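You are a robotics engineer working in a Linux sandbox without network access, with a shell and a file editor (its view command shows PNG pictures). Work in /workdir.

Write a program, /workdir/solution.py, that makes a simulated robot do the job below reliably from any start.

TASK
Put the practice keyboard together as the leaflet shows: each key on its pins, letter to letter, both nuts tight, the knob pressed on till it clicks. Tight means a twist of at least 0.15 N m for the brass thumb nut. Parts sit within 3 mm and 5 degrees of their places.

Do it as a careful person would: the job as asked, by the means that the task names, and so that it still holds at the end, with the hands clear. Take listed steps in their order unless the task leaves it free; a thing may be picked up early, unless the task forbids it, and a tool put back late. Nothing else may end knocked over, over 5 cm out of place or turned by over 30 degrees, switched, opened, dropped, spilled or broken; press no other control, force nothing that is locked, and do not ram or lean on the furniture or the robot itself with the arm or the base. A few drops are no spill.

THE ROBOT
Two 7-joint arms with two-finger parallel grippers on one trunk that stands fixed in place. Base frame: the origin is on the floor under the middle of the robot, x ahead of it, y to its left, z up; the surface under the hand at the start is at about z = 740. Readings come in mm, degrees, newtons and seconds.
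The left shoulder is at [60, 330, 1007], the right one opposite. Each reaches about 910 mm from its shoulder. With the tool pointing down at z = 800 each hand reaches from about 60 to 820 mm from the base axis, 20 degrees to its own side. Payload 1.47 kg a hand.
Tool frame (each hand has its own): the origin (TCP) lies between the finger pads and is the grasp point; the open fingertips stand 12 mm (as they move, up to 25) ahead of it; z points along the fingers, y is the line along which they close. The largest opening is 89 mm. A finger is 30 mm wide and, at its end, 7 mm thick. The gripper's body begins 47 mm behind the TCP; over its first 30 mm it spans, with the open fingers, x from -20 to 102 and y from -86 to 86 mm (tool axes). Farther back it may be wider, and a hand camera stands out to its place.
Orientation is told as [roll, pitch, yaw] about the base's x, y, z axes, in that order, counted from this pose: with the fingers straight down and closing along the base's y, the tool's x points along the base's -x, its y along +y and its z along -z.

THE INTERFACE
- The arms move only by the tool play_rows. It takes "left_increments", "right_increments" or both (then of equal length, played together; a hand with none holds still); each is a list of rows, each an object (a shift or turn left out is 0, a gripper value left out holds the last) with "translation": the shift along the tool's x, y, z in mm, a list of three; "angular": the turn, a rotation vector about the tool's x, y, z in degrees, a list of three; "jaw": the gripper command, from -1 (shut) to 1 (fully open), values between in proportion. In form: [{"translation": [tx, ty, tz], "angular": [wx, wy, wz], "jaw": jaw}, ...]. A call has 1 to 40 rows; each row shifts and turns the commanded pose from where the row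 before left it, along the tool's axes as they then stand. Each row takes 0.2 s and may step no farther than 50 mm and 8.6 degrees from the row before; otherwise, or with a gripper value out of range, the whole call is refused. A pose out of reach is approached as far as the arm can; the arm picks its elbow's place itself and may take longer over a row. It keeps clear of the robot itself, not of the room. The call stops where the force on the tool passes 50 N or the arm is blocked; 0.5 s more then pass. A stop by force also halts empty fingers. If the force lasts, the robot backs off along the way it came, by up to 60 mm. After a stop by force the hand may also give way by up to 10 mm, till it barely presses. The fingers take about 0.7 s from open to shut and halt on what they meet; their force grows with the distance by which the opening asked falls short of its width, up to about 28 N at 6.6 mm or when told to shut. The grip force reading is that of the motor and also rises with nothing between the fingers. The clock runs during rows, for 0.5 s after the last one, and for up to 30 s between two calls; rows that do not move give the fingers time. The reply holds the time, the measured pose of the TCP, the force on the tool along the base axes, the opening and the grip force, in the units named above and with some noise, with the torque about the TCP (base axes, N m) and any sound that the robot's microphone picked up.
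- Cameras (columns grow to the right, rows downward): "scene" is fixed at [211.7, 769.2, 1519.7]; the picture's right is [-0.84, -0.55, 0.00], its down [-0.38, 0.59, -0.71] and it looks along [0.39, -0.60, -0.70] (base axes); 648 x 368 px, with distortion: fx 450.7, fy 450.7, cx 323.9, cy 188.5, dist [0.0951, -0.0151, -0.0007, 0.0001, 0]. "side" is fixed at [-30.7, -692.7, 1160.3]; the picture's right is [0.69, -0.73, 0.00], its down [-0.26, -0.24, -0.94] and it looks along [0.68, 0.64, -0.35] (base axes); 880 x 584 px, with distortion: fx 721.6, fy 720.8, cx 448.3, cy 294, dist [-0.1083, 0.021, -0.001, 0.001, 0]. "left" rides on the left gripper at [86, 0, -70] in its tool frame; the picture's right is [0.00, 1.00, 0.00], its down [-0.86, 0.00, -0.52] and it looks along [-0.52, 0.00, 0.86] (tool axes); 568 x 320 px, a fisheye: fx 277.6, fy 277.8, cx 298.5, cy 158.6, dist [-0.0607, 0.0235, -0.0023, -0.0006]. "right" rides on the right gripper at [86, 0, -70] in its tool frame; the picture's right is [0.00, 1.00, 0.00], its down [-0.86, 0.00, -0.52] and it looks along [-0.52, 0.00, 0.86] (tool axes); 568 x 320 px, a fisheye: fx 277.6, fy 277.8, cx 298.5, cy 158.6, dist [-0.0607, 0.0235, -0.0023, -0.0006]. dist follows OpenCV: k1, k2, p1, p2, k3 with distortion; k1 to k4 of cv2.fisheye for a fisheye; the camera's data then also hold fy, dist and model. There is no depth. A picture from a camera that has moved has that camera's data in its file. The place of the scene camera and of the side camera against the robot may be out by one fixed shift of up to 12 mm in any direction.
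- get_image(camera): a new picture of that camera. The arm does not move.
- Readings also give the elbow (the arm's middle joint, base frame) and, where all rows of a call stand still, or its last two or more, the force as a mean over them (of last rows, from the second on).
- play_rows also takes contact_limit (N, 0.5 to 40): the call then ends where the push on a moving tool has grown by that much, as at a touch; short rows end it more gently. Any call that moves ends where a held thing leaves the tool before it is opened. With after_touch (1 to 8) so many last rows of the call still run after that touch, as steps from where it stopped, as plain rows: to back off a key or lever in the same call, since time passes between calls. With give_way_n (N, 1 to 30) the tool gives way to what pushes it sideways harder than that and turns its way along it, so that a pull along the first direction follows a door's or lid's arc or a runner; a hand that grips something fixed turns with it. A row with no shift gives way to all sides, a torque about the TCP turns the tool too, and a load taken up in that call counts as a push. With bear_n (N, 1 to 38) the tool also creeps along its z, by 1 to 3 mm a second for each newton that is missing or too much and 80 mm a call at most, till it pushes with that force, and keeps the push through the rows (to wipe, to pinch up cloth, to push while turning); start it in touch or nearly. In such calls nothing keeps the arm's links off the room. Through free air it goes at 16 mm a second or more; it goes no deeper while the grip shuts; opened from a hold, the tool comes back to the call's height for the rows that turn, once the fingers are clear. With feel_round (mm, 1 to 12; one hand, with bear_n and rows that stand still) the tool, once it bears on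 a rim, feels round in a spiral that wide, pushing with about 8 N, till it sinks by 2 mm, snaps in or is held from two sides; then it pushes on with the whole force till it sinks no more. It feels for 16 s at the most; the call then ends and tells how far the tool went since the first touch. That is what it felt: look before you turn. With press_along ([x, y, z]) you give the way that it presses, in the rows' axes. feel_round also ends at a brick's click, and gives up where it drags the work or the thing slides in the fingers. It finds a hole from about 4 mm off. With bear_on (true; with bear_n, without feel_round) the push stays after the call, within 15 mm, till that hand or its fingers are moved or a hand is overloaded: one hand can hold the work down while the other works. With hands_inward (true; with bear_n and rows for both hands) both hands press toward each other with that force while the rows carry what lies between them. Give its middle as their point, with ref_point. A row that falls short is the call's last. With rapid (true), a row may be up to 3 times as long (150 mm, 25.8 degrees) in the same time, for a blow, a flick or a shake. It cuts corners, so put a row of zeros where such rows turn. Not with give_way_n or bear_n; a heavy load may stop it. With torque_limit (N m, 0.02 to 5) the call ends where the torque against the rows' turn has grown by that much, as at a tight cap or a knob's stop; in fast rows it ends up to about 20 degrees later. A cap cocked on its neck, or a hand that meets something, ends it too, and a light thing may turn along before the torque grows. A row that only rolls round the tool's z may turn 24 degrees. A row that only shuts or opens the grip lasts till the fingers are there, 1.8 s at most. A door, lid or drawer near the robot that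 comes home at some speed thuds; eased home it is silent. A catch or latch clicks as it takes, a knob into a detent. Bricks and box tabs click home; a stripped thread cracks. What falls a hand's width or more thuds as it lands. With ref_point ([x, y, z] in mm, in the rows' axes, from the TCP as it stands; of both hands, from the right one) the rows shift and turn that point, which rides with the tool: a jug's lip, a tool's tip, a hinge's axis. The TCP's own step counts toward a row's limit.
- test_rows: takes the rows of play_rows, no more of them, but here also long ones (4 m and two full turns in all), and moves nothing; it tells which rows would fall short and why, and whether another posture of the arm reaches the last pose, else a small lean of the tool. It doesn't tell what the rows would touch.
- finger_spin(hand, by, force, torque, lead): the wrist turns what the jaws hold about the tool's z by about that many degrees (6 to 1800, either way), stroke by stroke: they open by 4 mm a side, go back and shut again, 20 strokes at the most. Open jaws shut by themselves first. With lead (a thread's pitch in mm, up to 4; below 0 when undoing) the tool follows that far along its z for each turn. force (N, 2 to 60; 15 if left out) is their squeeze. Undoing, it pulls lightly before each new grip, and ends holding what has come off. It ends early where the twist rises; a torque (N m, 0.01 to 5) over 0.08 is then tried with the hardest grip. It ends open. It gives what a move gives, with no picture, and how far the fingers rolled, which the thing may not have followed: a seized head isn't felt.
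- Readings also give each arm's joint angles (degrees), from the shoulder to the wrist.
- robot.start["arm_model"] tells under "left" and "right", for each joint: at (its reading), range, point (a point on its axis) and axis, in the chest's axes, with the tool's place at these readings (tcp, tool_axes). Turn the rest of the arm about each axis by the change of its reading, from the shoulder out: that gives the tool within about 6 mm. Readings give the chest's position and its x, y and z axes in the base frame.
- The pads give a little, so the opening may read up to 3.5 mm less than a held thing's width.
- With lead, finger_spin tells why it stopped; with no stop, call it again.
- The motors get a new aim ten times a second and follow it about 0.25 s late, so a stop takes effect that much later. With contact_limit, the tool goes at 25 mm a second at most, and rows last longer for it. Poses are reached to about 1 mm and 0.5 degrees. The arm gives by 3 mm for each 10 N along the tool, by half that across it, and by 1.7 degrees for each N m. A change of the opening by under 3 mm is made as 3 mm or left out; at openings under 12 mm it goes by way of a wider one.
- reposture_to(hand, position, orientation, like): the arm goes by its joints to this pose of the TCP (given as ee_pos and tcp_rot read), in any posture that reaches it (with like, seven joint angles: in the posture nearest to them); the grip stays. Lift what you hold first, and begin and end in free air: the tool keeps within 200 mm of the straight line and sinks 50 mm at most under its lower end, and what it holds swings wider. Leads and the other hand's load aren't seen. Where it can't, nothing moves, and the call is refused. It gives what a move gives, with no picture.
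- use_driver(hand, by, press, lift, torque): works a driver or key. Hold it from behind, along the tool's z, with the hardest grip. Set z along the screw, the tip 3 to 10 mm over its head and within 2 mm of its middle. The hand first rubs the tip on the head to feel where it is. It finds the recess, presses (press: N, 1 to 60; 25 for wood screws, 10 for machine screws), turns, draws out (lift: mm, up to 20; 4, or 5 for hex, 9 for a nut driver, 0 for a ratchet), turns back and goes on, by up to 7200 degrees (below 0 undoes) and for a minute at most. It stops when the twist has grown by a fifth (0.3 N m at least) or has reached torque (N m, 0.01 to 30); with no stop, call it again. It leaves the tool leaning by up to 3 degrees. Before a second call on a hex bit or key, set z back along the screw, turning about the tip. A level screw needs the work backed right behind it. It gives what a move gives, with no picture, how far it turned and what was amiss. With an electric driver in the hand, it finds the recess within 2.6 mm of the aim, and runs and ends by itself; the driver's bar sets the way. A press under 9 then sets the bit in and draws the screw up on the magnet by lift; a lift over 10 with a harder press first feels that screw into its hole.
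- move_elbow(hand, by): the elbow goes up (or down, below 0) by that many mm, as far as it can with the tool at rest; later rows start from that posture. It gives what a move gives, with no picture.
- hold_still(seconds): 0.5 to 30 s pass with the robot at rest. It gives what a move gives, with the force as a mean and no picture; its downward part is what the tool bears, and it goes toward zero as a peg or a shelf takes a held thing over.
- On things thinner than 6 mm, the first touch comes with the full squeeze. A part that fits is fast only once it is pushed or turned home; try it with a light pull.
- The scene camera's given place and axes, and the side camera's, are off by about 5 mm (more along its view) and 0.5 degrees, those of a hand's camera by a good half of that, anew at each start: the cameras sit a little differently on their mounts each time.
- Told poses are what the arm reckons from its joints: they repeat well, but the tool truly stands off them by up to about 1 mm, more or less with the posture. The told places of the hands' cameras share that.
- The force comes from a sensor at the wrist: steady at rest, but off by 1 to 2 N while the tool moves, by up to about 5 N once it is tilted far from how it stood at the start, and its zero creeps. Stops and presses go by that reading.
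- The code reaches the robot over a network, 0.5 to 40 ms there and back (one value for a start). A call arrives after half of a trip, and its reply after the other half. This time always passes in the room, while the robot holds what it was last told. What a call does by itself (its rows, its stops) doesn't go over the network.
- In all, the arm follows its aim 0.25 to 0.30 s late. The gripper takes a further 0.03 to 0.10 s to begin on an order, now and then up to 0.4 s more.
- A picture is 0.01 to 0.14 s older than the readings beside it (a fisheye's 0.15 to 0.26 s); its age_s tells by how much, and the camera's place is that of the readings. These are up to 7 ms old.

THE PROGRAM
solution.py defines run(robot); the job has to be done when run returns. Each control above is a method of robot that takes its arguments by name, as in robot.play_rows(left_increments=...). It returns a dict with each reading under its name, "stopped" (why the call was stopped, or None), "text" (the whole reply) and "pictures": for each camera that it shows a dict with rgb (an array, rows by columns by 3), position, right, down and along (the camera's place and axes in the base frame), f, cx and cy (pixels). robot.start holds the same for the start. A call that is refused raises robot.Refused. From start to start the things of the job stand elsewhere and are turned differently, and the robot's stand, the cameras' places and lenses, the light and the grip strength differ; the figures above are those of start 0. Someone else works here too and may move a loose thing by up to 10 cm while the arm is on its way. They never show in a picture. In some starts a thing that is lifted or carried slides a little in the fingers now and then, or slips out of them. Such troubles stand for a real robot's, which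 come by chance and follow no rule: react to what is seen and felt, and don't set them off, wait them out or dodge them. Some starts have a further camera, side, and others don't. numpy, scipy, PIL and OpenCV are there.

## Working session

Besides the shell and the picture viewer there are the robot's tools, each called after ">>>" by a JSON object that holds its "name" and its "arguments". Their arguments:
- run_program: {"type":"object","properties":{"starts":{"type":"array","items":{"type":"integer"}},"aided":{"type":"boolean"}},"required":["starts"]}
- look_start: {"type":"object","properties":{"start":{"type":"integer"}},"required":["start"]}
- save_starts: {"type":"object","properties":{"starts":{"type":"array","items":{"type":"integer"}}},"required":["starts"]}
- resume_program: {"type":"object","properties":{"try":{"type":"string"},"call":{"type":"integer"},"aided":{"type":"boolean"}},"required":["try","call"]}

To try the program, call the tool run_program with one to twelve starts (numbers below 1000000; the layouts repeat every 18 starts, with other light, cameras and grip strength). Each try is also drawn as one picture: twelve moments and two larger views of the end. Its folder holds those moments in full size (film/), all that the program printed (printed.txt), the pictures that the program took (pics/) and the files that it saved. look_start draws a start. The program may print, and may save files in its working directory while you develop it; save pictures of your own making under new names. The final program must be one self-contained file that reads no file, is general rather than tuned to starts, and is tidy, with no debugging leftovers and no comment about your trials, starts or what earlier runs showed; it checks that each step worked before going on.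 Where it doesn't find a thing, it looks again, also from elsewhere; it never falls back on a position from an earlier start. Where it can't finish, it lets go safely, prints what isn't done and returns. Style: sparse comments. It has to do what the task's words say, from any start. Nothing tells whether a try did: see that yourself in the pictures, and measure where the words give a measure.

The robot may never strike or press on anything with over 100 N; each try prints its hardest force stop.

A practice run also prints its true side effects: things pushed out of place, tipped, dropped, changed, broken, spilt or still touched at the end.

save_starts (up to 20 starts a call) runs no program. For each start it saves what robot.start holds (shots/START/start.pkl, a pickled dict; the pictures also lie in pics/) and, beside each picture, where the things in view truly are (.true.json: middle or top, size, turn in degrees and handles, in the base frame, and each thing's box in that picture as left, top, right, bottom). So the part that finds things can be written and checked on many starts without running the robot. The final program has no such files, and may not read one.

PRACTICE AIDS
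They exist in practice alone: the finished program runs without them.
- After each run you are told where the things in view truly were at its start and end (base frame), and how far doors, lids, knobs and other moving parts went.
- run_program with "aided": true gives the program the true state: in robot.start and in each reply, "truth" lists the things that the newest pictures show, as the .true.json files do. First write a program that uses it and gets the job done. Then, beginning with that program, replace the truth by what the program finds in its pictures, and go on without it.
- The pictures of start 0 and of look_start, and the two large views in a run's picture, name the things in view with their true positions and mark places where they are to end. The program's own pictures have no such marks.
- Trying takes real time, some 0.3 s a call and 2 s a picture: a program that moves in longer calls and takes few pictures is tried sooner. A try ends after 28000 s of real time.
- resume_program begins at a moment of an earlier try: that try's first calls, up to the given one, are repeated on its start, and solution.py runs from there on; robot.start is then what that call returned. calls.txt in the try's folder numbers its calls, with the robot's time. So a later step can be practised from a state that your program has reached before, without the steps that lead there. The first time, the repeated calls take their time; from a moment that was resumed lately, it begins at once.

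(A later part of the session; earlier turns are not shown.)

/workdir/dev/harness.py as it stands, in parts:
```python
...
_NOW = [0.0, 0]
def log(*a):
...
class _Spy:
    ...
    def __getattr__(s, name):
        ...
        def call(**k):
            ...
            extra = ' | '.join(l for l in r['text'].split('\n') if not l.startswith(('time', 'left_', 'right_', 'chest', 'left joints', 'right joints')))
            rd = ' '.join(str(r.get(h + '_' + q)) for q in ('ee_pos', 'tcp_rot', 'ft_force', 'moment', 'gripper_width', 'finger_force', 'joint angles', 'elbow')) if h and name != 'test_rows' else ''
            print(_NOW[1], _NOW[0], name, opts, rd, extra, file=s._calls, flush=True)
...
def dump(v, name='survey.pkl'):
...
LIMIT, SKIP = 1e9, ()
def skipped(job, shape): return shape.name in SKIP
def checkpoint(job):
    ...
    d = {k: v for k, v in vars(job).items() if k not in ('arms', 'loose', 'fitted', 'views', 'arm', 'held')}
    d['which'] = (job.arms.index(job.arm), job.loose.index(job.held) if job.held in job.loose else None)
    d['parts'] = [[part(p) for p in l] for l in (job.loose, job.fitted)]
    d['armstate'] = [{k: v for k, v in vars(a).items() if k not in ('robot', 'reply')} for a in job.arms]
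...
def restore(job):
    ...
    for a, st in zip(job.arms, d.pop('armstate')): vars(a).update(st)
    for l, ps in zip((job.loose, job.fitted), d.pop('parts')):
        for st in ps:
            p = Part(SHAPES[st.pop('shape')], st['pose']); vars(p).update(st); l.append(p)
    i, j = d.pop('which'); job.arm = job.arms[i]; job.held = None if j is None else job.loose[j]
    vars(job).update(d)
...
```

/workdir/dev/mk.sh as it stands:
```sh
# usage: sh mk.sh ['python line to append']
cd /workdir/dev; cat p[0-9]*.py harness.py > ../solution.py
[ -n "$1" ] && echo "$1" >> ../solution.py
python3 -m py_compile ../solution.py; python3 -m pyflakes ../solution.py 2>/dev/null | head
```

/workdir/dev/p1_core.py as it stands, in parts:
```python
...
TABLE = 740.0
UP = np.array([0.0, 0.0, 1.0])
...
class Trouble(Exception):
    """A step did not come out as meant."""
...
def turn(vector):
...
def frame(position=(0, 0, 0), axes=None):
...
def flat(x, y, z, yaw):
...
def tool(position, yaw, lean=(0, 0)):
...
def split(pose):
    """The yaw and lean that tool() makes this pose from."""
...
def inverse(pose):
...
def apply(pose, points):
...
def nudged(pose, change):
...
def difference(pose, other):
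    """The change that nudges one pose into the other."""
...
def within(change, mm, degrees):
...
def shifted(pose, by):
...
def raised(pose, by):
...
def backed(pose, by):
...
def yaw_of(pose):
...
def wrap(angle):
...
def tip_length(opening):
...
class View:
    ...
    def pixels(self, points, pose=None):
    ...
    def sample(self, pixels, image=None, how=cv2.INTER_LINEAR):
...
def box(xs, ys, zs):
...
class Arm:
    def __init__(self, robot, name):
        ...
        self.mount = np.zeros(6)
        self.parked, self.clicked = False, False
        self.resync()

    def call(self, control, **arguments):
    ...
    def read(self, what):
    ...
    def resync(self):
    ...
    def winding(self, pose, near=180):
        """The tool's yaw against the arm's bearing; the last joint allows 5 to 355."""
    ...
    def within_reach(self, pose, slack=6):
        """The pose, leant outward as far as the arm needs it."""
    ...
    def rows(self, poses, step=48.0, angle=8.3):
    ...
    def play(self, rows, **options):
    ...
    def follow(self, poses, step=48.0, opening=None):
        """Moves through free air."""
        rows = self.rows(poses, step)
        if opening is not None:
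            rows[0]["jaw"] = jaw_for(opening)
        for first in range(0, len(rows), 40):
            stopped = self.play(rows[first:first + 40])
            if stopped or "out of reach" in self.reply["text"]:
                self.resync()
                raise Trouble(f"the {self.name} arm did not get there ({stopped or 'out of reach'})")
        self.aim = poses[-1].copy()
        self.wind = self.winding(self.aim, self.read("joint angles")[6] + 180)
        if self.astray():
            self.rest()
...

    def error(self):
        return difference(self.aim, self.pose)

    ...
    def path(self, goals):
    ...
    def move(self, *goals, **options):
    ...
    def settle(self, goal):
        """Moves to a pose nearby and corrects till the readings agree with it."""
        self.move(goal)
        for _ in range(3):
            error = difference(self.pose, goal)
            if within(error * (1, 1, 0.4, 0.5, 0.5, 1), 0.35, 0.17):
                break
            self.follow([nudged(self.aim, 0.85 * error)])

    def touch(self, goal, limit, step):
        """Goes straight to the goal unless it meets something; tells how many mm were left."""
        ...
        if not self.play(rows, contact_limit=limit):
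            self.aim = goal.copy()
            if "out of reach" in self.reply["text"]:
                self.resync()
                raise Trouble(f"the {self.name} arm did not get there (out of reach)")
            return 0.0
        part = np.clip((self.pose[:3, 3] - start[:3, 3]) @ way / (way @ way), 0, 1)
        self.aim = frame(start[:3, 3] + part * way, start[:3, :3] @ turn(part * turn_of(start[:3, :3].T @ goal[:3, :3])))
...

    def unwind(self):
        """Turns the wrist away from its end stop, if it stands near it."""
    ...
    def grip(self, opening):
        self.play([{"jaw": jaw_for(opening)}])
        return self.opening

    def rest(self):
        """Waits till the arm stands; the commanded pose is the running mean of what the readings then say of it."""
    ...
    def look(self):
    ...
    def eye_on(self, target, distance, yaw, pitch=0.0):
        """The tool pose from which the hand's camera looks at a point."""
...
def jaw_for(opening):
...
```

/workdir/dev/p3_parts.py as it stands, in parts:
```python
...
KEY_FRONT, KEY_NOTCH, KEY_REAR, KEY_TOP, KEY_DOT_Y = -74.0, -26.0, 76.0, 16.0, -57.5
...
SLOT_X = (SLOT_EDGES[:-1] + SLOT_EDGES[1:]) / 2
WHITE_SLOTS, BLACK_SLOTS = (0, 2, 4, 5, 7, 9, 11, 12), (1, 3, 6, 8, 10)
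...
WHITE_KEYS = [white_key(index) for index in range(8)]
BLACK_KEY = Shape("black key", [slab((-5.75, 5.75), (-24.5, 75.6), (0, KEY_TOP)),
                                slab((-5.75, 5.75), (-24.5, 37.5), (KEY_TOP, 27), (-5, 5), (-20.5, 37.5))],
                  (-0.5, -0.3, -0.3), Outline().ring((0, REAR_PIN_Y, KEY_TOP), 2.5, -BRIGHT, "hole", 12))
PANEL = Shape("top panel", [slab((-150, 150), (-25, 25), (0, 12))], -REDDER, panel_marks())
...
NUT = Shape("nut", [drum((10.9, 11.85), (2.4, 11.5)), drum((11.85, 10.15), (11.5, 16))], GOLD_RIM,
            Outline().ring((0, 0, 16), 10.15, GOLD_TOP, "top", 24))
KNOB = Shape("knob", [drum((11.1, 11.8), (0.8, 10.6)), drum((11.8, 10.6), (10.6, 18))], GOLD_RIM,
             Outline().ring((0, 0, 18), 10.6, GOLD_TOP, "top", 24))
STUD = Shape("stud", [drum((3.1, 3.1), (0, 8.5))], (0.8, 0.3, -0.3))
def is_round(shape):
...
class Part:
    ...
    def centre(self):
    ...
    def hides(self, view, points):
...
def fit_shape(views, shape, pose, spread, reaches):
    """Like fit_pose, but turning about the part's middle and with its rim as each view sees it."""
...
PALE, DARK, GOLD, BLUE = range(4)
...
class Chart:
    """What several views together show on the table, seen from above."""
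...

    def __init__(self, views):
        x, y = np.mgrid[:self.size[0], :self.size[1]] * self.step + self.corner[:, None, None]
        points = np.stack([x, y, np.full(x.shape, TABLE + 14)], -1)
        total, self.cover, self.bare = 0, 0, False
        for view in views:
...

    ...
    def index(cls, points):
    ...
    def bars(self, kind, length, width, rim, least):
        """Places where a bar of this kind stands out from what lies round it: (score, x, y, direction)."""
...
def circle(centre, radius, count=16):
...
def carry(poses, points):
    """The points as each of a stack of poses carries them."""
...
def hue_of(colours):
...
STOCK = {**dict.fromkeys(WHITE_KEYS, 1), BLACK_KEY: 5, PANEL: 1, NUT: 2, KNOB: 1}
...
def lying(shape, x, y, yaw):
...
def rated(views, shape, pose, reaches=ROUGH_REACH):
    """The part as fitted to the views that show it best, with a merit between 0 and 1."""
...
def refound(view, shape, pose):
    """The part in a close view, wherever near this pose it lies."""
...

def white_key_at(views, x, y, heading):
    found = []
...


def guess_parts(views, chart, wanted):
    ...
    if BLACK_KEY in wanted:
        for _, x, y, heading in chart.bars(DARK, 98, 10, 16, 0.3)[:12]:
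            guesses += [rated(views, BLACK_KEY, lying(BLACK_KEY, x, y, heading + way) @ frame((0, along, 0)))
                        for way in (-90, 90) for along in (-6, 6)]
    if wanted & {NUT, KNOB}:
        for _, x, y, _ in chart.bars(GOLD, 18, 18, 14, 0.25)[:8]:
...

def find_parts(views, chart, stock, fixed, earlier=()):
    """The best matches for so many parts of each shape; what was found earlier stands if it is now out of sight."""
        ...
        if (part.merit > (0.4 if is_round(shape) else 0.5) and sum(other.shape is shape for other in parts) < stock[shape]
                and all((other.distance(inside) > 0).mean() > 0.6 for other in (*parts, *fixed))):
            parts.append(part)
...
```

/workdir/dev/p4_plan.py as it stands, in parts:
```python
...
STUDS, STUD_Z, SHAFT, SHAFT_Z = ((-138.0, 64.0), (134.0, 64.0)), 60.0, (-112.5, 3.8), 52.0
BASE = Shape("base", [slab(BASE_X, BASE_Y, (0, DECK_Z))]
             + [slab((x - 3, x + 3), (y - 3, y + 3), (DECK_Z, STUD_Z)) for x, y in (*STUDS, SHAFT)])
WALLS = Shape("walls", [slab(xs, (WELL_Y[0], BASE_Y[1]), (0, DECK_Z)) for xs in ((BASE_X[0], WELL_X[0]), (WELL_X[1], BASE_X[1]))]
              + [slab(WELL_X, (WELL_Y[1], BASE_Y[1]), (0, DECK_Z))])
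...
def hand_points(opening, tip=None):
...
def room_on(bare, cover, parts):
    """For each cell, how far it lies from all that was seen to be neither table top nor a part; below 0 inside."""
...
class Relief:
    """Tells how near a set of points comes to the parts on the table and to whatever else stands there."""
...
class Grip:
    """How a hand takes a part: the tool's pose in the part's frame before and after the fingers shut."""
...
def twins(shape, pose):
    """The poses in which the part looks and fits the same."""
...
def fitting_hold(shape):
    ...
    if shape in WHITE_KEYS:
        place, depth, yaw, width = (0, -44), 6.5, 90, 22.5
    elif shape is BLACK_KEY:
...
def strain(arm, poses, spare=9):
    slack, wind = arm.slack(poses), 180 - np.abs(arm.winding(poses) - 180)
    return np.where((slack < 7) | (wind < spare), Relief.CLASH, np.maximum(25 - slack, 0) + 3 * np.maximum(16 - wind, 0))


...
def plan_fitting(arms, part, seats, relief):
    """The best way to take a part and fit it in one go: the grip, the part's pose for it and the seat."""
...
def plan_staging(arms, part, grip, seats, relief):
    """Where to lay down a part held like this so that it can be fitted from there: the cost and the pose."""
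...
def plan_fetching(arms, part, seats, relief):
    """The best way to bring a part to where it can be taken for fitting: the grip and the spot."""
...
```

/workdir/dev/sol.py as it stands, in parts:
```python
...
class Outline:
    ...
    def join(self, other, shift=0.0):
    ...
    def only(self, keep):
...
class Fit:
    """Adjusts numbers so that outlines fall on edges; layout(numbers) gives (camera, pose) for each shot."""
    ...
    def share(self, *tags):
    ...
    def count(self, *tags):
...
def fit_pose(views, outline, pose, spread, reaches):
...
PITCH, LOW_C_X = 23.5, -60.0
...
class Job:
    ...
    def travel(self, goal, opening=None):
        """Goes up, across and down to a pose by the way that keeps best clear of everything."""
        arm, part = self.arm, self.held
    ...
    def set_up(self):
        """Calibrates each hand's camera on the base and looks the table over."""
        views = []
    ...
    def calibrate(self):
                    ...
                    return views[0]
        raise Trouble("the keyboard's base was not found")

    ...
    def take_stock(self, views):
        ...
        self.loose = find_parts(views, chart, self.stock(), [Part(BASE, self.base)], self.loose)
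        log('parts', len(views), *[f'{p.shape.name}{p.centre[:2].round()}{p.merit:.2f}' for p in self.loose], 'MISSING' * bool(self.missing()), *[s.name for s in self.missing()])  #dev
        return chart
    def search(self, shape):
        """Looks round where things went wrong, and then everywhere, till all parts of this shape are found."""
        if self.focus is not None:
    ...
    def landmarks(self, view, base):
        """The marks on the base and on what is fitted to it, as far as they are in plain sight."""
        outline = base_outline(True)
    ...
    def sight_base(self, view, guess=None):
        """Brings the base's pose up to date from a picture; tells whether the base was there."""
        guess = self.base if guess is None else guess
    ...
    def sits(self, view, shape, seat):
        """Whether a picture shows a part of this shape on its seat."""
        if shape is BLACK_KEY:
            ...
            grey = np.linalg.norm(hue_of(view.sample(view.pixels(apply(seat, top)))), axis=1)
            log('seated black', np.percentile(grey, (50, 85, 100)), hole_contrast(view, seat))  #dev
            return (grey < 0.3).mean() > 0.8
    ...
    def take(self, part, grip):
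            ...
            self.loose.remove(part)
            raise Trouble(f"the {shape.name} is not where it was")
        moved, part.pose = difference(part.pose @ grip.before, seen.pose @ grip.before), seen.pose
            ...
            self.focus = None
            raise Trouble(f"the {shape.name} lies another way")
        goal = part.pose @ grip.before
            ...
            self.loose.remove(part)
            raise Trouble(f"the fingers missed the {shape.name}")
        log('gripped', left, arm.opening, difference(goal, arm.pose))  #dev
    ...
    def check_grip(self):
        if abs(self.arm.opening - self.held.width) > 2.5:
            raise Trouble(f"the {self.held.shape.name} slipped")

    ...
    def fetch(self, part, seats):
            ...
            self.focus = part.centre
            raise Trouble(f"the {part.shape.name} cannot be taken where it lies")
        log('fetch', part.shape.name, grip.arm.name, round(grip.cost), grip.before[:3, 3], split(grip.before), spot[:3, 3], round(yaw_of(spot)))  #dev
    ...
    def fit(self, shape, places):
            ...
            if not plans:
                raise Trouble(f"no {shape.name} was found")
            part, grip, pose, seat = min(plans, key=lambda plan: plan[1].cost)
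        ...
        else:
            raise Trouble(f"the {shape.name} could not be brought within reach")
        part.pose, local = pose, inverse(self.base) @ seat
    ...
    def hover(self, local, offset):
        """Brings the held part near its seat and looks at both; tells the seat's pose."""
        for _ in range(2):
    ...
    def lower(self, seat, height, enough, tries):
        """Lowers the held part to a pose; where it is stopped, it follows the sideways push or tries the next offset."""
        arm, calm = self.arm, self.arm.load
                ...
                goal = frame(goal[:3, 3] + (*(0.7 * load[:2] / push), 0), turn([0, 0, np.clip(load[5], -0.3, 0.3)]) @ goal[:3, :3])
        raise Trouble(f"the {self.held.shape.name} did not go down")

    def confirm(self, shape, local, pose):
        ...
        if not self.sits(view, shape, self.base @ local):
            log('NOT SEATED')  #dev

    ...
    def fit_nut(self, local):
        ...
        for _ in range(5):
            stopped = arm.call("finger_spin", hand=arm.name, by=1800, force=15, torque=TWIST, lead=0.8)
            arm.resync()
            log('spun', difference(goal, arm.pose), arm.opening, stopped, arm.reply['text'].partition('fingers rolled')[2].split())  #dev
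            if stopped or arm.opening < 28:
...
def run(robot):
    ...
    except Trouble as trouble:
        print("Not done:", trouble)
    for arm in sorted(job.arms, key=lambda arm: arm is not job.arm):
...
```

View /tmp/a.png

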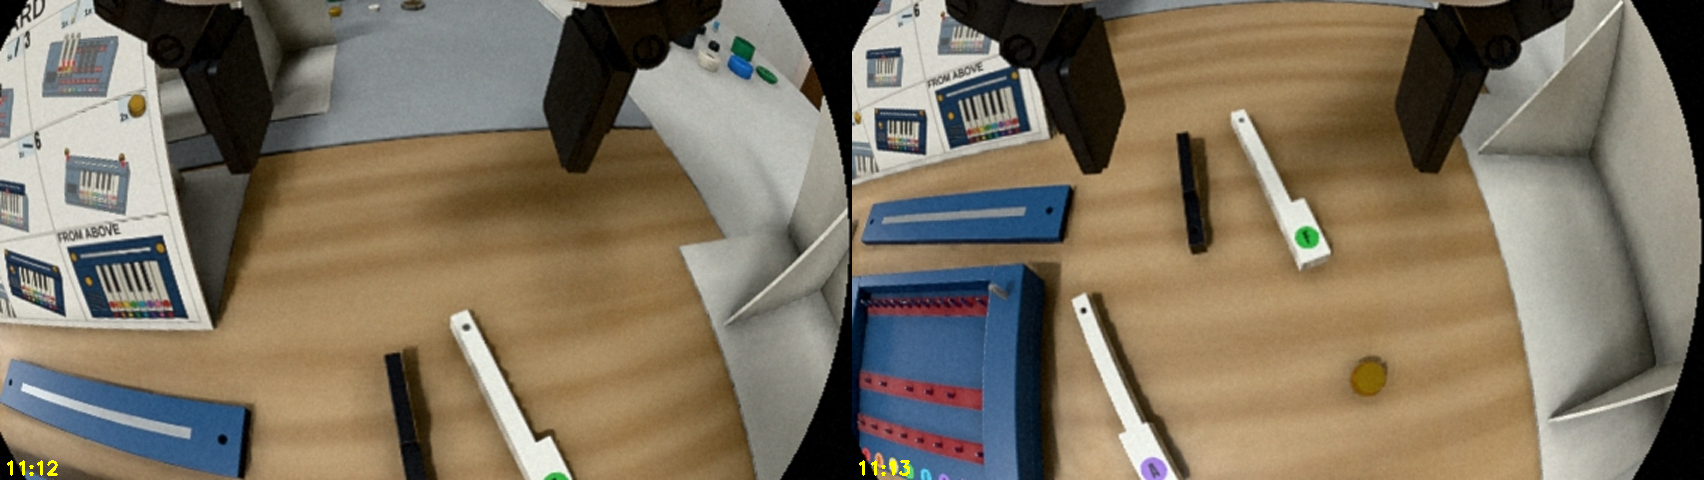

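```bash
cd /workdir/dev; python3 - <<'E'
def edit(path, *pairs):
    s=open(path).read()
    for a,b in pairs:
        assert s.count(a)==1,(path,s.count(a),a)
        s=s.replace(a,b)
    open(path,'w').write(s)
edit('p1_core.py',
('''        self.parked, self.clicked = False, False
''','''        self.parked, self.clicked, self.balked = False, False, []
'''),
('''        rows = self.rows(poses, step)
        if opening is not None:
            rows[0]["jaw"] = jaw_for(opening)
        for first in range(0, len(rows), 40):
            stopped = self.play(rows[first:first + 40])
            if stopped or "out of reach" in self.reply["text"]:
                self.resync()
                raise Trouble(f"the {self.name} arm did not get there ({stopped or 'out of reach'})")
''','''        rows = self.rows(poses, step)
        if opening is not None:
            rows[0]["jaw"] = jaw_for(opening)
        for first in range(0, len(rows), 40):
            stopped = self.play(rows[first:first + 40])
            if "out of reach" in self.reply["text"]:
                self.balk([self.aim] + poses)
            if stopped:
                self.resync()
                raise Trouble(f"the {self.name} arm was stopped: {stopped}")
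'''),
('''    def error(self):''','''    def balk(self, poses):
        """Backs away along a path whose end was out of reach, and remembers the place."""
        self.resync()
        self.balked.append(poses[-1][:2, 3])
        here = np.argmin([np.linalg.norm(difference(self.aim, pose)) for pose in poses])
        self.play(self.rows(poses[max(here - 1, 0)::-1][:6])[:40])
        self.resync()
        raise Trouble(f"a place was out of the {self.name} arm's reach")

    def error(self):'''),
('''            self.aim = goal.copy()
            if "out of reach" in self.reply["text"]:
                self.resync()
                raise Trouble(f"the {self.name} arm did not get there (out of reach)")
            return 0.0
''','''            if "out of reach" in self.reply["text"]:
                self.balk([start, goal])
            self.aim = goal.copy()
            return 0.0
'''),
('''        self.play([{"jaw": jaw_for(opening)}])
        return self.opening
''','''        for _ in range(3):
            if not self.play([{"jaw": jaw_for(opening)}]):
                break
            self.resync()
        return self.opening
'''))
edit('p4_plan.py',
('''    return np.where((slack < 7) | (wind < spare), Relief.CLASH, np.maximum(25 - slack, 0) + 3 * np.maximum(16 - wind, 0))
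''','''    across = -arm.side * poses[..., 1, 3]
    cost = np.maximum(25 - slack, 0) + 3 * np.maximum(16 - wind, 0) + np.maximum(across - 120, 0) / 2
    for place in arm.balked:
        cost = cost + 200 * (np.linalg.norm(poses[..., :2, 3] - place, axis=-1) < 50)
    return np.where((slack < 7) | (wind < spare) | (across > 190), Relief.CLASH, cost)
'''),
("place, depth, yaw, width = (0, -44), 6.5, 90, 22.5","place, depth, yaw, width = (0, -44), 8, 90, 22.5"))
edit('p3_parts.py',
('''    def __init__(self, views):
        x, y = np.mgrid[:self.size[0], :self.size[1]] * self.step + self.corner[:, None, None]
        points = np.stack([x, y, np.full(x.shape, TABLE + 14)], -1)
''','''    def __init__(self, views, level=0.0):
        x, y = np.mgrid[:self.size[0], :self.size[1]] * self.step + self.corner[:, None, None]
        self.points = points = np.stack([x, y, np.full(x.shape, TABLE + level + 14)], -1)
'''),
('''def white_key_at(''','''def polished(views, part):
    """The best match near a first one that may have caught on a shadow."""
    for _ in range(2):
        if part.merit < 0.8:
            x, y = part.centre[:2]
            poses = [lying(part.shape, x, y, yaw_of(part.pose) + yaw) @ frame((side, along, 0))
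                     for yaw in (-5, 5, 175, 185) for side in (-3, 3) for along in (-4, 4)]
            part = max([part] + [rated(views, part.shape, pose) for pose in poses], key=merit_of)
    return part


def white_key_at('''),
('''        for _, x, y, heading in chart.bars(DARK, 98, 10, 16, 0.3)[:12]:
            guesses += [rated(views, BLACK_KEY, lying(BLACK_KEY, x, y, heading + way) @ frame((0, along, 0)))
                        for way in (-90, 90) for along in (-6, 6)]
''','''        for score, x, y, heading in chart.bars(DARK, 98, 10, 16, 0.3)[:12]:
            best = max((rated(views, BLACK_KEY, lying(BLACK_KEY, x, y, heading + way) @ frame((0, along, 0)))
                        for way in (-90, 90) for along in (-6, 6)), key=merit_of)
            guesses.append(polished(views, best) if score > 0.6 else best)
'''),
('''def find_parts(views''','''def strays_on(base, fitted, views):
    """Nuts and knobs that lie loose on the keyboard."""
    found = []
    for level in (DECK_Z - 0.5, DECK_Z + 12):
        chart = Chart(views, level)
        chart.bare = base.distance(chart.points) < 20
        for (_, x, y, _), shape in itertools.product(chart.bars(GOLD, 18, 18, 14, 0.25)[:5], (NUT, KNOB)):
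            part = rated(views, shape, raised(lying(shape, x, y, 0), level))
            if part.merit > 0.6 and all(other.distance(part.centre) > 0 for other in fitted if is_round(other.shape)):
                found.append(part)
    return found


def find_parts(views'''),
('''                and all((other.distance(inside) > 0).mean() > 0.6 for other in (*parts, *fixed))):''',
'''                and all((other.distance(inside) > 0).mean() > 0.6 for other in parts + fixed * bool(part.pose[2, 3] < TABLE + 20))):'''))
E
cat > p5_job.py <<'E'


# ---------------------------------------------------------------- the job

STEPS = ([(BLACK_KEY, [(SLOT_X[slot], 0, SEAT_Z) for slot in BLACK_SLOTS])]
         + [(shape, [(LOW_C_X + index * PITCH, 0, SEAT_Z)]) for index, shape in enumerate(WHITE_KEYS)]
         + [(PANEL, [(*np.mean(STUDS, 0), DECK_Z)]), (NUT, [(*stud, DECK_Z + 12) for stud in STUDS]), (KNOB, [(*SHAFT, DECK_Z)])])
SWEEPS = {"left": ((-50, -190), (-80, 170), (-330, 250), (-380, 110), (-370, -30), (-340, -170)),
          "right": ((290, 250), (320, 110), (320, -30), (280, -170))}
TWIST = 0.22
SLIDE = 6.0

# Offsets from a seat (x, y, yaw) that are tried in turn till a part goes down.
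KEY_TRIES = ((0, -0.25, 0), (0, -0.9, 0), (0.8, -0.3, 0), (-0.8, -0.3, 0), (0, 0.6, 0), (0, -0.3, 0.7), (0, -0.3, -0.7), (0, -1.8, 0))
PANEL_TRIES = ((0, 0, 0), (1.1, 0, 0), (-1.1, 0, 0), (0, 1, 0), (0, -1, 0), (0, 0, 0.45), (0, 0, -0.45), (2.3, 0, 0), (-2.3, 0, 0))
ROUND_TRIES = ((0, 0, 0), *((x, y, 0) for radius in (1.6, 3.2) for x, y, _ in circle((0, 0, 0), radius, 5)))


class Job:
    def __init__(self, robot):
        self.arms = [Arm(robot, "left"), Arm(robot, "right")]
        self.arm, self.base, self.held, self.focus = self.arms[0], None, None, None
        self.loose, self.fitted = [], []
        self.room = np.full(Chart.size, 99.0)

    # -- moving about

    def relief(self, without=None):
        return Relief([Part(BASE, self.base)] + [part for part in self.fitted + self.loose if part is not without], self.room)

    def park(self, arm):
        if not arm.parked:
            self.arm, goal = arm, tool((320, 340 * arm.side, 1090), 28 * arm.side)
            if self.base is None:
                arm.move(raised(arm.aim, max(0, 1120 - arm.aim[2, 3]) * (abs(arm.aim[1, 3]) > 380)), goal)
            else:
                self.travel(goal)
            arm.parked = True

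    def use(self, arm):
        for other in self.arms:
            if other is not arm:
                self.park(other)
        self.arm, arm.parked = arm, False
        return arm

    def travel(self, goal, opening=None):
        """Goes up, across and down to a pose by the way that keeps best clear of everything."""
        arm, part = self.arm, self.held
        points = hand_points(max(opening or 0, arm.opening))
        if part:
            points = np.vstack([points, apply(inverse(part.hold), part.shape.edges.points[::2] - SLIDE * UP)])
        relief, hub, routes = self.relief(), self.base[:2, 3] - (110, 0), []
        for height, pulls in itertools.product((20, 44, 68, 90, 130), ((0, 0), (0.4, 0), (0, 0.4), (0.4, 0.4), (0.9, 0.9))):
            ends = [raised(pose, max(0, TABLE + height - apply(pose, points)[:, 2].min())) for pose in (arm.aim, goal)]
            inner = [shifted(pose, (*(pull * (hub - pose[:2, 3])), 0)) for pose, pull in zip(ends, pulls) if pull]
            across = [arm.within_reach(pose, 4) for pose in [ends[0]] + inner + [ends[1]]]
            poses = arm.path(across)
            risen = np.array(poses[len(arm.path(across[:1])) - 1:])
            crowding = relief.crowding(carry(risen, points)) + 300 * (np.abs(arm.winding(risen) - 180) > 176)
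            routes.append((crowding.max() + crowding.mean() + len(poses) / 2 + height / 10, across))
        cost, across = min(routes, key=lambda route: route[0])
        if cost > 100: log('travel', arm.name, round(cost), len(across), goal[:3, 3])  #dev
        goals = [arm.aim] + across + [goal]
        goals = [b for a, b in zip(goals, goals[1:]) if not np.allclose(a, b, atol=1e-3)]
        arm.move(*goals or [goal], opening=opening)

    # -- looking

    def set_up(self):
        """Calibrates each hand's camera on the base and looks the table over."""
        views = []
        for arm in self.arms:
            self.use(arm)
            views += [self.calibrate()] + self.sweep()
        chart = self.take_stock(views)
        self.room = room_on(chart.bare, chart.cover, self.loose + [Part(BASE, self.base)])
        if self.missing():
            self.take_stock(views + self.sweep_all((50, -70), 35))

    def calibrate(self):
        arm = self.arm
        for x, y in ((570, 90), (620, 150), (520, 0), (620, -100), (520, 280)):
            arm.move(arm.eye_on((x, y, TABLE + FLOOR_Z), 290, 0), opening=89)
            views = [arm.look()]
            fits = [locate_base(views[0])]
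            if fits[0] is None:
                continue
            for back, distance, yaw, pitch in ((-60, 165, 0, -5), (-70, 220, 90, 0)):
                arm.move(arm.eye_on(apply(fits[0].pose, (22, back, FLOOR_Z)), distance, yaw * arm.side, pitch))
                views.append(arm.look())
                fits.append(locate_base(views[-1]))
            if all(fits):
                fit = calibrate(views, fits)
                log('cal', fit.x[:10], fit.pose[:3, 3], round(yaw_of(fit.pose), 2), round(fit.share(), 2))  #dev
                if fit.share() > 0.7:
                    arm.mount, self.base = fit.mount, fit.pose
                    views[0].pose = nudged(views[0].told, arm.mount)
                    return views[0]
        raise Trouble("the keyboard's base was not found")

    def survey(self, target, yaw=0, distance=305):
        goal = self.arm.eye_on((*target[:2], TABLE), distance, yaw * self.arm.side, 6)
        self.travel(goal, None if self.held else 89)
        return self.arm.look()

    def sweep(self, shift=(0, 0), yaw=0):
        return [self.survey(apply(self.base, (x + shift[0], y + shift[1], 0)), yaw) for x, y in SWEEPS[self.arm.name]]

    def sweep_all(self, shift=(0, 0), yaw=0):
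        views = []
        for arm in sorted(self.arms, key=lambda arm: arm.parked):
            self.use(arm)
            views += self.sweep(shift, yaw)
        return views

    def stock(self):
        return {shape: len(places) - sum(part.shape is shape for part in self.fitted) for shape, places in STEPS}

    def missing(self):
        return [shape for shape, count in self.stock().items() if sum(part.shape is shape for part in self.loose) < count]

    def take_stock(self, views):
        for v in views: dump(v)  #dev
        chart, base = Chart(views), Part(BASE, self.base)
        self.loose = find_parts(views, chart, self.stock(), [base], self.loose)
        if {NUT, KNOB} & set(self.missing()):
            self.loose = find_parts(views, chart, self.stock(), [base], self.loose + strays_on(base, self.fitted, views))
        log('parts', len(views), *[f'{p.shape.name}{p.centre[:2].round()}{p.merit:.2f}' for p in self.loose], 'MISSING' * bool(self.missing()), *[s.name for s in self.missing()])  #dev
        return chart

    def search(self, shape):
        """Looks round where things went wrong, and then everywhere, till all parts of this shape are found."""
        if self.focus is not None:
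            if self.focus[1] * self.arm.side < -120:
                self.use(next(arm for arm in self.arms if arm is not self.arm))
            self.take_stock([self.survey(self.focus + (ahead, 0, 0), yaw) for ahead, yaw in ((70, 0), (-70, 0), (-30, 60))])
        for shift, yaw in (((0, 0), 0), ((50, -70), 35)):
            if shape in self.missing():
                self.take_stock(self.sweep_all(shift, yaw))
        self.focus = None

    def landmarks(self, view, base):
        """The marks on the base and on what is fitted to it, as far as they are in plain sight."""
        outline = base_outline(True)
        for part in self.fitted:
            outline.join(part.shape.marks.only(np.isin(part.shape.marks.tags, ("dot", "stripe"))), part.place)
        points = apply(base, outline.points)
        hidden = Part(WALLS, base).hides(view, points)
        for part in self.fitted:
            hidden |= Part(part.shape, base @ frame(part.place)).hides(view, points)
        if self.held:
            hidden |= Part(self.held.shape, view.tool @ inverse(self.held.hold)).hides(view, points)
        return outline.only(~hidden)

    def sight_base(self, view, guess=None):
        """Brings the base's pose up to date from a picture; tells whether the base was there."""
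        guess = self.base if guess is None else guess
        marks = self.landmarks(view, guess)
        choices = [(marks.only(marks.tags != "stripe"), 0.4)] + [(marks, 0.001)] * ("stripe" in marks.tags)
        for (marks, lift), reaches in itertools.product(choices, ((4, 3, 2, 1.5), (12, 8, 5, 3, 2, 1.5))):
            fit = fit_pose([view], marks, guess, (3, 3, lift, 0.01, 0.01, 1), reaches)
            log('base', fit.x, fit.count('dot'), fit.count('slot'), fit.count('stripe'), round(fit.share(), 2), fit.doubt[[0, 1, 5]])  #dev
            if fit.count() > 40 and fit.share() > 0.6 and fit.doubt[5] < 0.1:
                self.base = flat(*fit.pose[:2, 3], TABLE, yaw_of(fit.pose))
                for part in self.fitted:
                    part.pose = self.base @ frame(part.place)
                return True
        return False

    def find_base(self):
        for yaw in (0, 40, 80):
            view = self.survey(apply(self.base, (0, -50, 0)), yaw, 270)
            if self.sight_base(view) or (guess := spot_base(view)) is not None and self.sight_base(view, guess):
                return
        raise Trouble("the keyboard's base was not found")

    def sight_held(self, view):
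        """Corrects the held part's side and yaw from a picture; it may have slid down in the fingers."""
        part = self.held
        spread = ((0.4, 0.4, 3, 0.3, 0.5, 0.4) if part.shape is PANEL else (0.4, 0.5, 3, 0.1, 0.1, 0.01) if is_round(part.shape)
                  else (0.4, 0.4, 3, 0.5, 0.3, 0.4))
        fit = max((fit_shape([view], part.shape, raised(view.tool @ inverse(part.hold), -slide), spread, ((6, 4), (2, 1.5)))
                   for slide in (0, SLIDE / 2, SLIDE)), key=Fit.count)
        change = difference(part.hold, inverse(fit.pose) @ view.tool)
        log('held', change, fit.count(), round(fit.share(), 2), 'dot', fit.count('dot'), self.arm.opening)  #dev
        if fit.share() < 0.3:
            raise Trouble(f"the {part.shape.name} has shifted in the fingers")
        part.hold = nudged(part.hold, change * (0, 0.6, 0, 0, 0, 0.7))

    def sits(self, view, shape, seat):
        """Whether a picture shows a part of this shape on its seat."""
        if shape is BLACK_KEY:
            top, floor, felt = (hue_of(view.sample(view.pixels(apply(seat, points)))) for points in (
                box((-2.5, 2.5), np.linspace(-18, 34, 10), (27,)), box((-8, 0, 8), (-68, -36), (-2,)), box((-8, 0, 8), (-57, -47), (0,))))
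            floor, felt = np.median(floor, 0), np.median(felt, 0)
            apart = np.minimum(*(np.linalg.norm(top - hue, axis=1) for hue in (floor, felt))) / np.linalg.norm(floor - felt)
            log('seated black', np.percentile(apart, (20, 50)))  #dev
            return np.percentile(apart, 30) > 0.16
        tilt = (0.01, 0.01) if is_round(shape) else (0.2, 1.5) if shape is PANEL else (2, 0.3)
        fit = fit_shape([view], shape, seat, (0.4, 0.4, 3, *tilt, 0.3), ((6, 4), (2, 1.5)))
        apart = np.linalg.norm(apply(fit.pose, shape.corners) - apply(seat, shape.corners), axis=1).max()
        log('seated', shape.name, fit.x, round(apart, 1), fit.count(), round(fit.share(), 2), 'dot', fit.count('dot'))  #dev
        return fit.share() > 0.5 and apart < 3.5 and (shape not in WHITE_KEYS or fit.share("dot") > 0.4)

    # -- taking and laying down

    def take(self, part, grip):
        arm, shape = self.use(grip.arm), part.shape
        self.focus = part.centre
        self.travel(arm.within_reach(backed(part.pose @ grip.before, 60)), max(60, grip.opening))
        view = arm.look()
        seen = [refound(view, other, part.pose) for other in ((NUT, KNOB) if is_round(shape) else (shape,))]
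        log('take', shape.name, *[(round(p.merit, 2), difference(part.pose, p.pose)) for p in seen])  #dev
        seen = max(seen, key=merit_of)
        if seen.merit < 0.45 or seen.shape is not shape:
            self.loose.remove(part)
            raise Trouble(f"the {shape.name} is not where it was")
        moved, part.pose = difference(part.pose @ grip.before, seen.pose @ grip.before), seen.pose
        if not within(moved, 25, 15):
            self.focus = None
            raise Trouble(f"the {shape.name} lies another way")
        goal = part.pose @ grip.before
        clear = apply(part.pose, shape.corners)[:, 2].max() + 6 - apply(goal, hand_points(grip.opening))[:, 2].min()
        arm.move(backed(goal, clear + 15), backed(goal, clear), opening=grip.opening)
        self.loose.remove(part)
        left = arm.touch(goal, 4, 4)
        if left > 3 or abs(arm.grip(0) - grip.width) > 2.5:
            log('missed', left, arm.opening)  #dev
            arm.grip(grip.opening)
            arm.move(backed(arm.aim, clear))
            raise Trouble(f"the fingers missed the {shape.name}")
        log('gripped', left, arm.opening, difference(goal, arm.pose))  #dev
        part.hold, part.width = nudged(grip.after, difference(goal, arm.pose) * (1, 0, 1, 0, 1, 0)), arm.opening
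        self.held = part
        arm.follow([raised(arm.aim, 12)], 6)
        self.check_grip()

    def holding(self):
        return self.arm.opening > 5 and self.arm.read("finger_force") > 8

    def check_grip(self):
        if not self.holding() or abs(self.arm.opening - self.held.width) > 3.5:
            raise Trouble(f"the {self.held.shape.name} slipped")

    def let_go(self, gap):
        self.arm.grip(self.arm.opening + gap)
        self.held = None

    def lay(self, spot):
        arm, part = self.arm, self.held
        goal = spot @ part.hold
        self.focus = spot[:3, 3]
        self.travel(raised(goal, 16))
        left = arm.touch(raised(goal, -3), 2, 2)
        log('laid', left, arm.opening)  #dev
        if not self.holding():
            raise Trouble(f"the {part.shape.name} slipped")
        self.let_go(14)
        part.pose = spot
        self.loose.append(part)
        arm.move(backed(arm.aim, 40))

    def fetch(self, part, seats):
        grip, spot = plan_fetching(self.arms, part, seats, self.relief(part))
        if grip is None or grip.cost > Relief.CLASH:
            self.focus = part.centre
            raise Trouble(f"the {part.shape.name} cannot be taken where it lies")
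        log('fetch', part.shape.name, grip.arm.name, round(grip.cost), grip.before[:3, 3], split(grip.before), spot[:3, 3], round(yaw_of(spot)))  #dev
        self.take(part, grip)
        self.lay(spot)

    def put_aside(self):
        part = self.held
        part.pose = self.arm.aim @ inverse(part.hold)
        grip = Grip(self.arm, part.hold, part.hold, part.width, part.width + 14, 0)
        self.lay(plan_staging(self.arms, part, grip, self.seats(part.shape), self.relief())[1])

    # -- fitting

    def free_places(self, shape):
        return [place for place in dict(STEPS)[shape] if all(part.place != place for part in self.fitted)]

    def seats(self, shape):
        seats = [seat for place in self.free_places(shape) for seat in twins(shape, self.base @ frame(place))]
        return [seat for seat in seats if abs(wrap(yaw_of(seat))) < 35] if is_round(shape) else seats

    def fit(self, shape):
        """Fits one part of this shape, fetching it nearer first if need be."""
        for _ in range(4):
            seats = self.seats(shape)
            plans = [(part, *plan_fitting(self.arms, part, seats, self.relief(part))) for part in self.loose if part.shape is shape]
            if not plans:
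                raise Trouble(f"no {shape.name} was found")
            part, grip, pose, seat = min(plans, key=lambda plan: plan[1].cost)
            log('plan', shape.name, part.centre, grip.arm.name, round(grip.cost), grip.opening)  #dev
            if grip.cost < 150:
                break
            self.fetch(part, seats)
        else:
            raise Trouble(f"the {shape.name} could not be brought within reach")
        part.pose, local = pose, inverse(self.base) @ seat
        place = min(self.free_places(shape), key=lambda place: math.dist(place, local[:3, 3]))
        self.take(part, grip)
        {PANEL: self.fit_panel, NUT: self.fit_nut, KNOB: self.fit_knob}.get(shape, self.fit_key)(local)
        part.pose, part.place = self.base @ frame(place), place
        self.fitted.append(part)

    def hover(self, local, offset):
        """Brings the held part near its seat and looks at both; tells the seat's pose."""
        part = self.held
        self.travel(self.base @ shifted(local, offset) @ part.hold)
        view = self.arm.look()
        self.check_grip()
        if part.shape is not BLACK_KEY:
            self.sight_held(view)
        if not self.sight_base(view):
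            self.find_base()
            self.travel(self.base @ shifted(local, offset) @ part.hold)
            view = self.arm.look()
        self.focus = apply(self.base, local[:3, 3])
        if part.shape is NUT:
            fit = fit_shape([view], STUD, self.base @ local, (3, 3, 0.01, 0.01, 0.01, 0.01), ((8, 5), (3, 2, 1.5)))
            log('stud', fit.x[:2], fit.count(), fit.share())  #dev
            if fit.share() > 0.55:
                return fit.pose
        return self.base @ local

    def descend(self, goal, height):
        """Comes straight down to a pose from this height; tells how far above it something was in the way."""
        arm = self.arm
        arm.settle(raised(goal, height))
        stopped = arm.touch(raised(arm.aim, goal[2, 3] - arm.pose[2, 3]), 3, 2)
        log('down', round(arm.pose[2, 3] - goal[2, 3], 1), difference(goal, arm.pose), arm.load)  #dev
        self.check_grip()
        return arm.pose[2, 3] - goal[2, 3] if stopped else 0.0

    def lower(self, seat, height, enough, tries):
        """Lowers the held part to a pose; where it is stopped, it follows the sideways push or tries the next offset."""
        arm, calm = self.arm, self.arm.load
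        for x, y, yaw in tries:
            goal = seat @ flat(x, y, 0, yaw) @ self.held.hold
            for _ in range(3):
                left = self.descend(goal, height)
                if left < enough:
                    return
                load, height = arm.load - calm, left + 3
                arm.follow([raised(arm.aim, 3)])
                push = np.linalg.norm(load[:2])
                if push < 1.5:
                    break
                goal = frame(goal[:3, 3] + (*(0.7 * load[:2] / push), 0), turn([0, 0, np.clip(load[5], -0.3, 0.3)]) @ goal[:3, :3])
        raise Trouble(f"the {self.held.shape.name} did not go down")

    def lower_round(self, seat):
        """Sets a nut or the knob on its post: it has to sink below where it would stand on the post's top."""
        goal = seat @ self.held.hold
        left = self.descend(goal, 17)
        if left > 6.2:
            self.arm.follow([raised(self.arm.aim, 7)])
            top = self.descend(goal @ frame((0, 6, 0)), left + 7)
            self.arm.follow([raised(self.arm.aim, 3)])
            self.lower(seat, top + 3, top - 2, ROUND_TRIES)

    def press(self, top, force):
        """Pushes on a point from above with the shut fingers; tells how far above it they stopped."""
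        arm = self.arm
        goal = frame(top + tip_length(0) * UP, arm.aim[:3, :3])
        arm.move(raised(goal, 18), opening=0)
        arm.touch(raised(goal, -2), 3, 2)
        if force > 3:
            arm.touch(raised(arm.aim, -force / 2), force, 1)
            arm.touch(raised(arm.aim, 0.01), force, 1) if False else None  #dev
        log('pressed', force, arm.clicked, difference(goal, arm.pose), arm.load)  #dev
        arm.move(raised(goal, 18))

    def seen_in_place(self, shape, local, pose=None):
        """Looks, from a second side if need be, whether a part sits on its seat."""
        arm = self.arm
        arm.move(raised(arm.aim, 20))
        for yaw in (0, 35):
            if pose is None or yaw:
                pose = arm.eye_on(apply(self.base @ local, shape.middle * (1, 1, 0)), 230 if shape is PANEL else 190, yaw * arm.side)
            self.travel(pose, 80)
            view = arm.look()
            self.sight_base(view)
            if self.sits(view, shape, self.base @ local):
                return True
            log('NOT SEATED')  #dev
        return False

    def confirm(self, shape, local, pose, spots):
        """Checks a part that was let go over its pins; if it has stuck, presses it down lightly at these spots."""
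        above = raised(self.arm.aim, 45)
        if not self.seen_in_place(shape, local, pose):
            for spot in spots:
                self.travel(frame(apply(self.base @ local, spot) + 60 * UP, above[:3, :3]))
                self.press(apply(self.base @ local, spot), 3)
            if not self.seen_in_place(shape, local):
                raise Trouble(f"the {shape.name} is not on its pins")

    def fit_key(self, local):
        shape = self.held.shape
        if shape is BLACK_KEY:
            self.lower(raised(self.hover(local, (0, -26, 32)), -0.5), 26, 7, KEY_TRIES)
            self.let_go(7)
            self.confirm(shape, local, shifted(self.arm.aim, (-30, 0, 50)), [(0, 10, 27)])
        else:
            self.lower(raised(self.hover(local, (0, 0, 36)), 8.5), 26, 2, KEY_TRIES)
            self.let_go(7)
            self.confirm(shape, local, raised(self.arm.aim, 50), [(0, -46, KEY_TOP)])

    def fit_panel(self, local):
        seat = self.hover(local, (0, -30, 34))
        self.arm.move(raised(seat, 34) @ self.held.hold)
        self.lower(raised(seat, 8), 21, 4, PANEL_TRIES)
        self.let_go(10)
        self.confirm(PANEL, local, self.arm.eye_on(apply(self.base, (0, 10, DECK_Z)), 230, 0, 5), [(x, 0, 12) for x in (0, -90, 90)])

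    def fit_nut(self, local):
        arm = self.arm
        seat = self.hover(local, (0, 0, 27))
        self.lower_round(seat)
        goal = seat @ self.held.hold  #dev
        self.held = None
        for _ in range(4):
            stopped = arm.call("finger_spin", hand=arm.name, by=1800, force=15, torque=TWIST, lead=0.8)
            arm.resync()
            log('spun', difference(goal, arm.pose), arm.opening, stopped, arm.reply['text'].partition('fingers rolled')[2].split()[:4])  #dev
            if stopped:
                break
        arm.grip(36)
        if not (self.seen_in_place(NUT, local) and "rose to the torque" in (stopped or "")):
            raise Trouble("the nut did not come tight")

    def fit_knob(self, local):
        arm = self.arm
        seat = self.hover(local, (0, 0, 28))
        arm.clicked = False
        self.lower_round(seat)
        arm.touch(raised(arm.aim, -8), 10, 1.5)
        log('pushed', arm.clicked, difference(seat @ self.held.hold, arm.pose), arm.load)  #dev
        self.let_go(10)
        arm.move(raised(arm.aim, 30))
        for force in (20, 32, 40):
            if not arm.clicked:
                self.press(apply(seat, (0, 0, KNOB.high[2])), force)
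        if not (self.seen_in_place(KNOB, local) and arm.clicked):
            raise Trouble("the knob did not click on")

    # -- the whole

    def free_hand(self):
        arm = self.arm
        arm.rest()
        arm.resync()
        arm.unwind()
        if self.held and self.holding():
            self.put_aside()
        elif self.held:
            self.held, self.focus = None, arm.pose[:3, 3]
            arm.grip(arm.opening + 10)

    def assemble(self):
        for shape, _ in STEPS:
            if skipped(self, shape): continue  #dev
            setbacks, recovered = 0, True
            while self.free_places(shape):
                try:
                    if not recovered:
                        self.free_hand()
                        self.search(shape)
                        recovered = True
                        checkpoint(self)  #dev
                    if _NOW[0] > LIMIT: return  #dev
                    self.fit(shape)
                    checkpoint(self)  #dev
                except Trouble as trouble:
                    log('TROUBLE', trouble, self.arm.pose[:3, 3])  #dev
                    checkpoint(self)  #dev
                    setbacks, recovered = setbacks + 1, False
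                    if setbacks > 3:
                        raise


def run(robot):
    job = Job(robot)
    if not restore(job):  #dev
        job.set_up()
    checkpoint(job)  #dev
    try:
        job.assemble()
    except Trouble as trouble:
        print("Not done:", trouble)
        job.free_hand()
    for arm in sorted(job.arms, key=lambda arm: arm is not job.arm):
        job.park(arm)
E
sed -i '/if False else None/d' p5_job.py
python3 - <<'E'
s=open('/workdir/dev/harness.py').read()
s=s.replace("d['which'] = (job.arms.index(job.arm), job.loose.index(job.held) if job.held in job.loose else None)\n    d['parts'] = [[part(p) for p in l] for l in (job.loose, job.fitted)]","d['which'] = job.arms.index(job.arm)\n    d['parts'] = [[part(p) for p in l] for l in (job.loose, job.fitted, [job.held] if job.held else [])]")
s=s.replace("    for l, ps in zip((job.loose, job.fitted), d.pop('parts')):","    held = []\n    for l, ps in zip((job.loose, job.fitted, held), d.pop('parts')):")
s=s.replace("i, j = d.pop('which'); job.arm = job.arms[i]; job.held = None if j is None else job.loose[j]","job.arm = job.arms[d.pop('which')]; job.held = held[0] if held else None")
open('/workdir/dev/harness.py','w').write(s)
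E
sh mk.sh; cat > /tmp/z.py <<'E'
import sys,re,gzip,time; sys.path.insert(0,'/workdir/dev')
from dv import *
V=views('012_start11','survey')[:12]
t=time.time(); ch=Chart(V); b=pickle.load(gzip.open('/workdir/runs/012_start11/state_81.pkl'))['base']
print([(p.centre[:2].round(),round(p.merit,2)) for p in find_parts(V,ch,STOCK,[Part(BASE,b)]) if p.shape is BLACK_KEY],time.time()-t)
V=views('011_start2'); st=pickle.load(gzip.open('/workdir/runs/011_start2/state_597.pkl')); b=st['base']
fitted=[Part(NUT,p['pose']) for p in st['parts'][1] if p['shape']=='nut'][:1]
for idx in ((72,),(72,76),(75,76),(65,68)):
    t=time.time(); print(idx,[(p.shape.name,p.centre.round(),round(p.merit,2)) for p in strays_on(Part(BASE,b),fitted,[V[i] for i in idx])],time.time()-t)
E
python3 /tmp/z.py
```

```text
[(array([365., -61.]), np.float64(1.05)), (array([627., 467.]), np.float64(1.03)), (array([ 464., -240.]), np.float64(1.02)), (array([352., 220.]), np.float64(1.01)), (array([ 727., -180.]), np.float64(0.78))] 12.500725746154785
(72,) [('nut', array([592., 275., 788.]), np.float64(0.89)), ('knob', array([590., 275., 788.]), np.float64(0.61))] 0.3490478992462158
(72, 76) [('nut', array([592., 275., 788.]), np.float64(0.89)), ('knob', array([590., 275., 788.]), np.float64(0.61)), ('nut', array([653., -13., 788.]), np.float64(0.61))] 0.5676138401031494
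(75, 76) [('nut', array([593., 275., 788.]), np.float64(0.91)), ('knob', array([593., 276., 788.]), np.float64(0.72)), ('nut', array([653., -13., 788.]), np.float64(0.61)), ('nut', array([589., 278., 801.]), np.float64(0.6))] 0.5386714935302734
(65, 68) [] 0.6484298706054688
```

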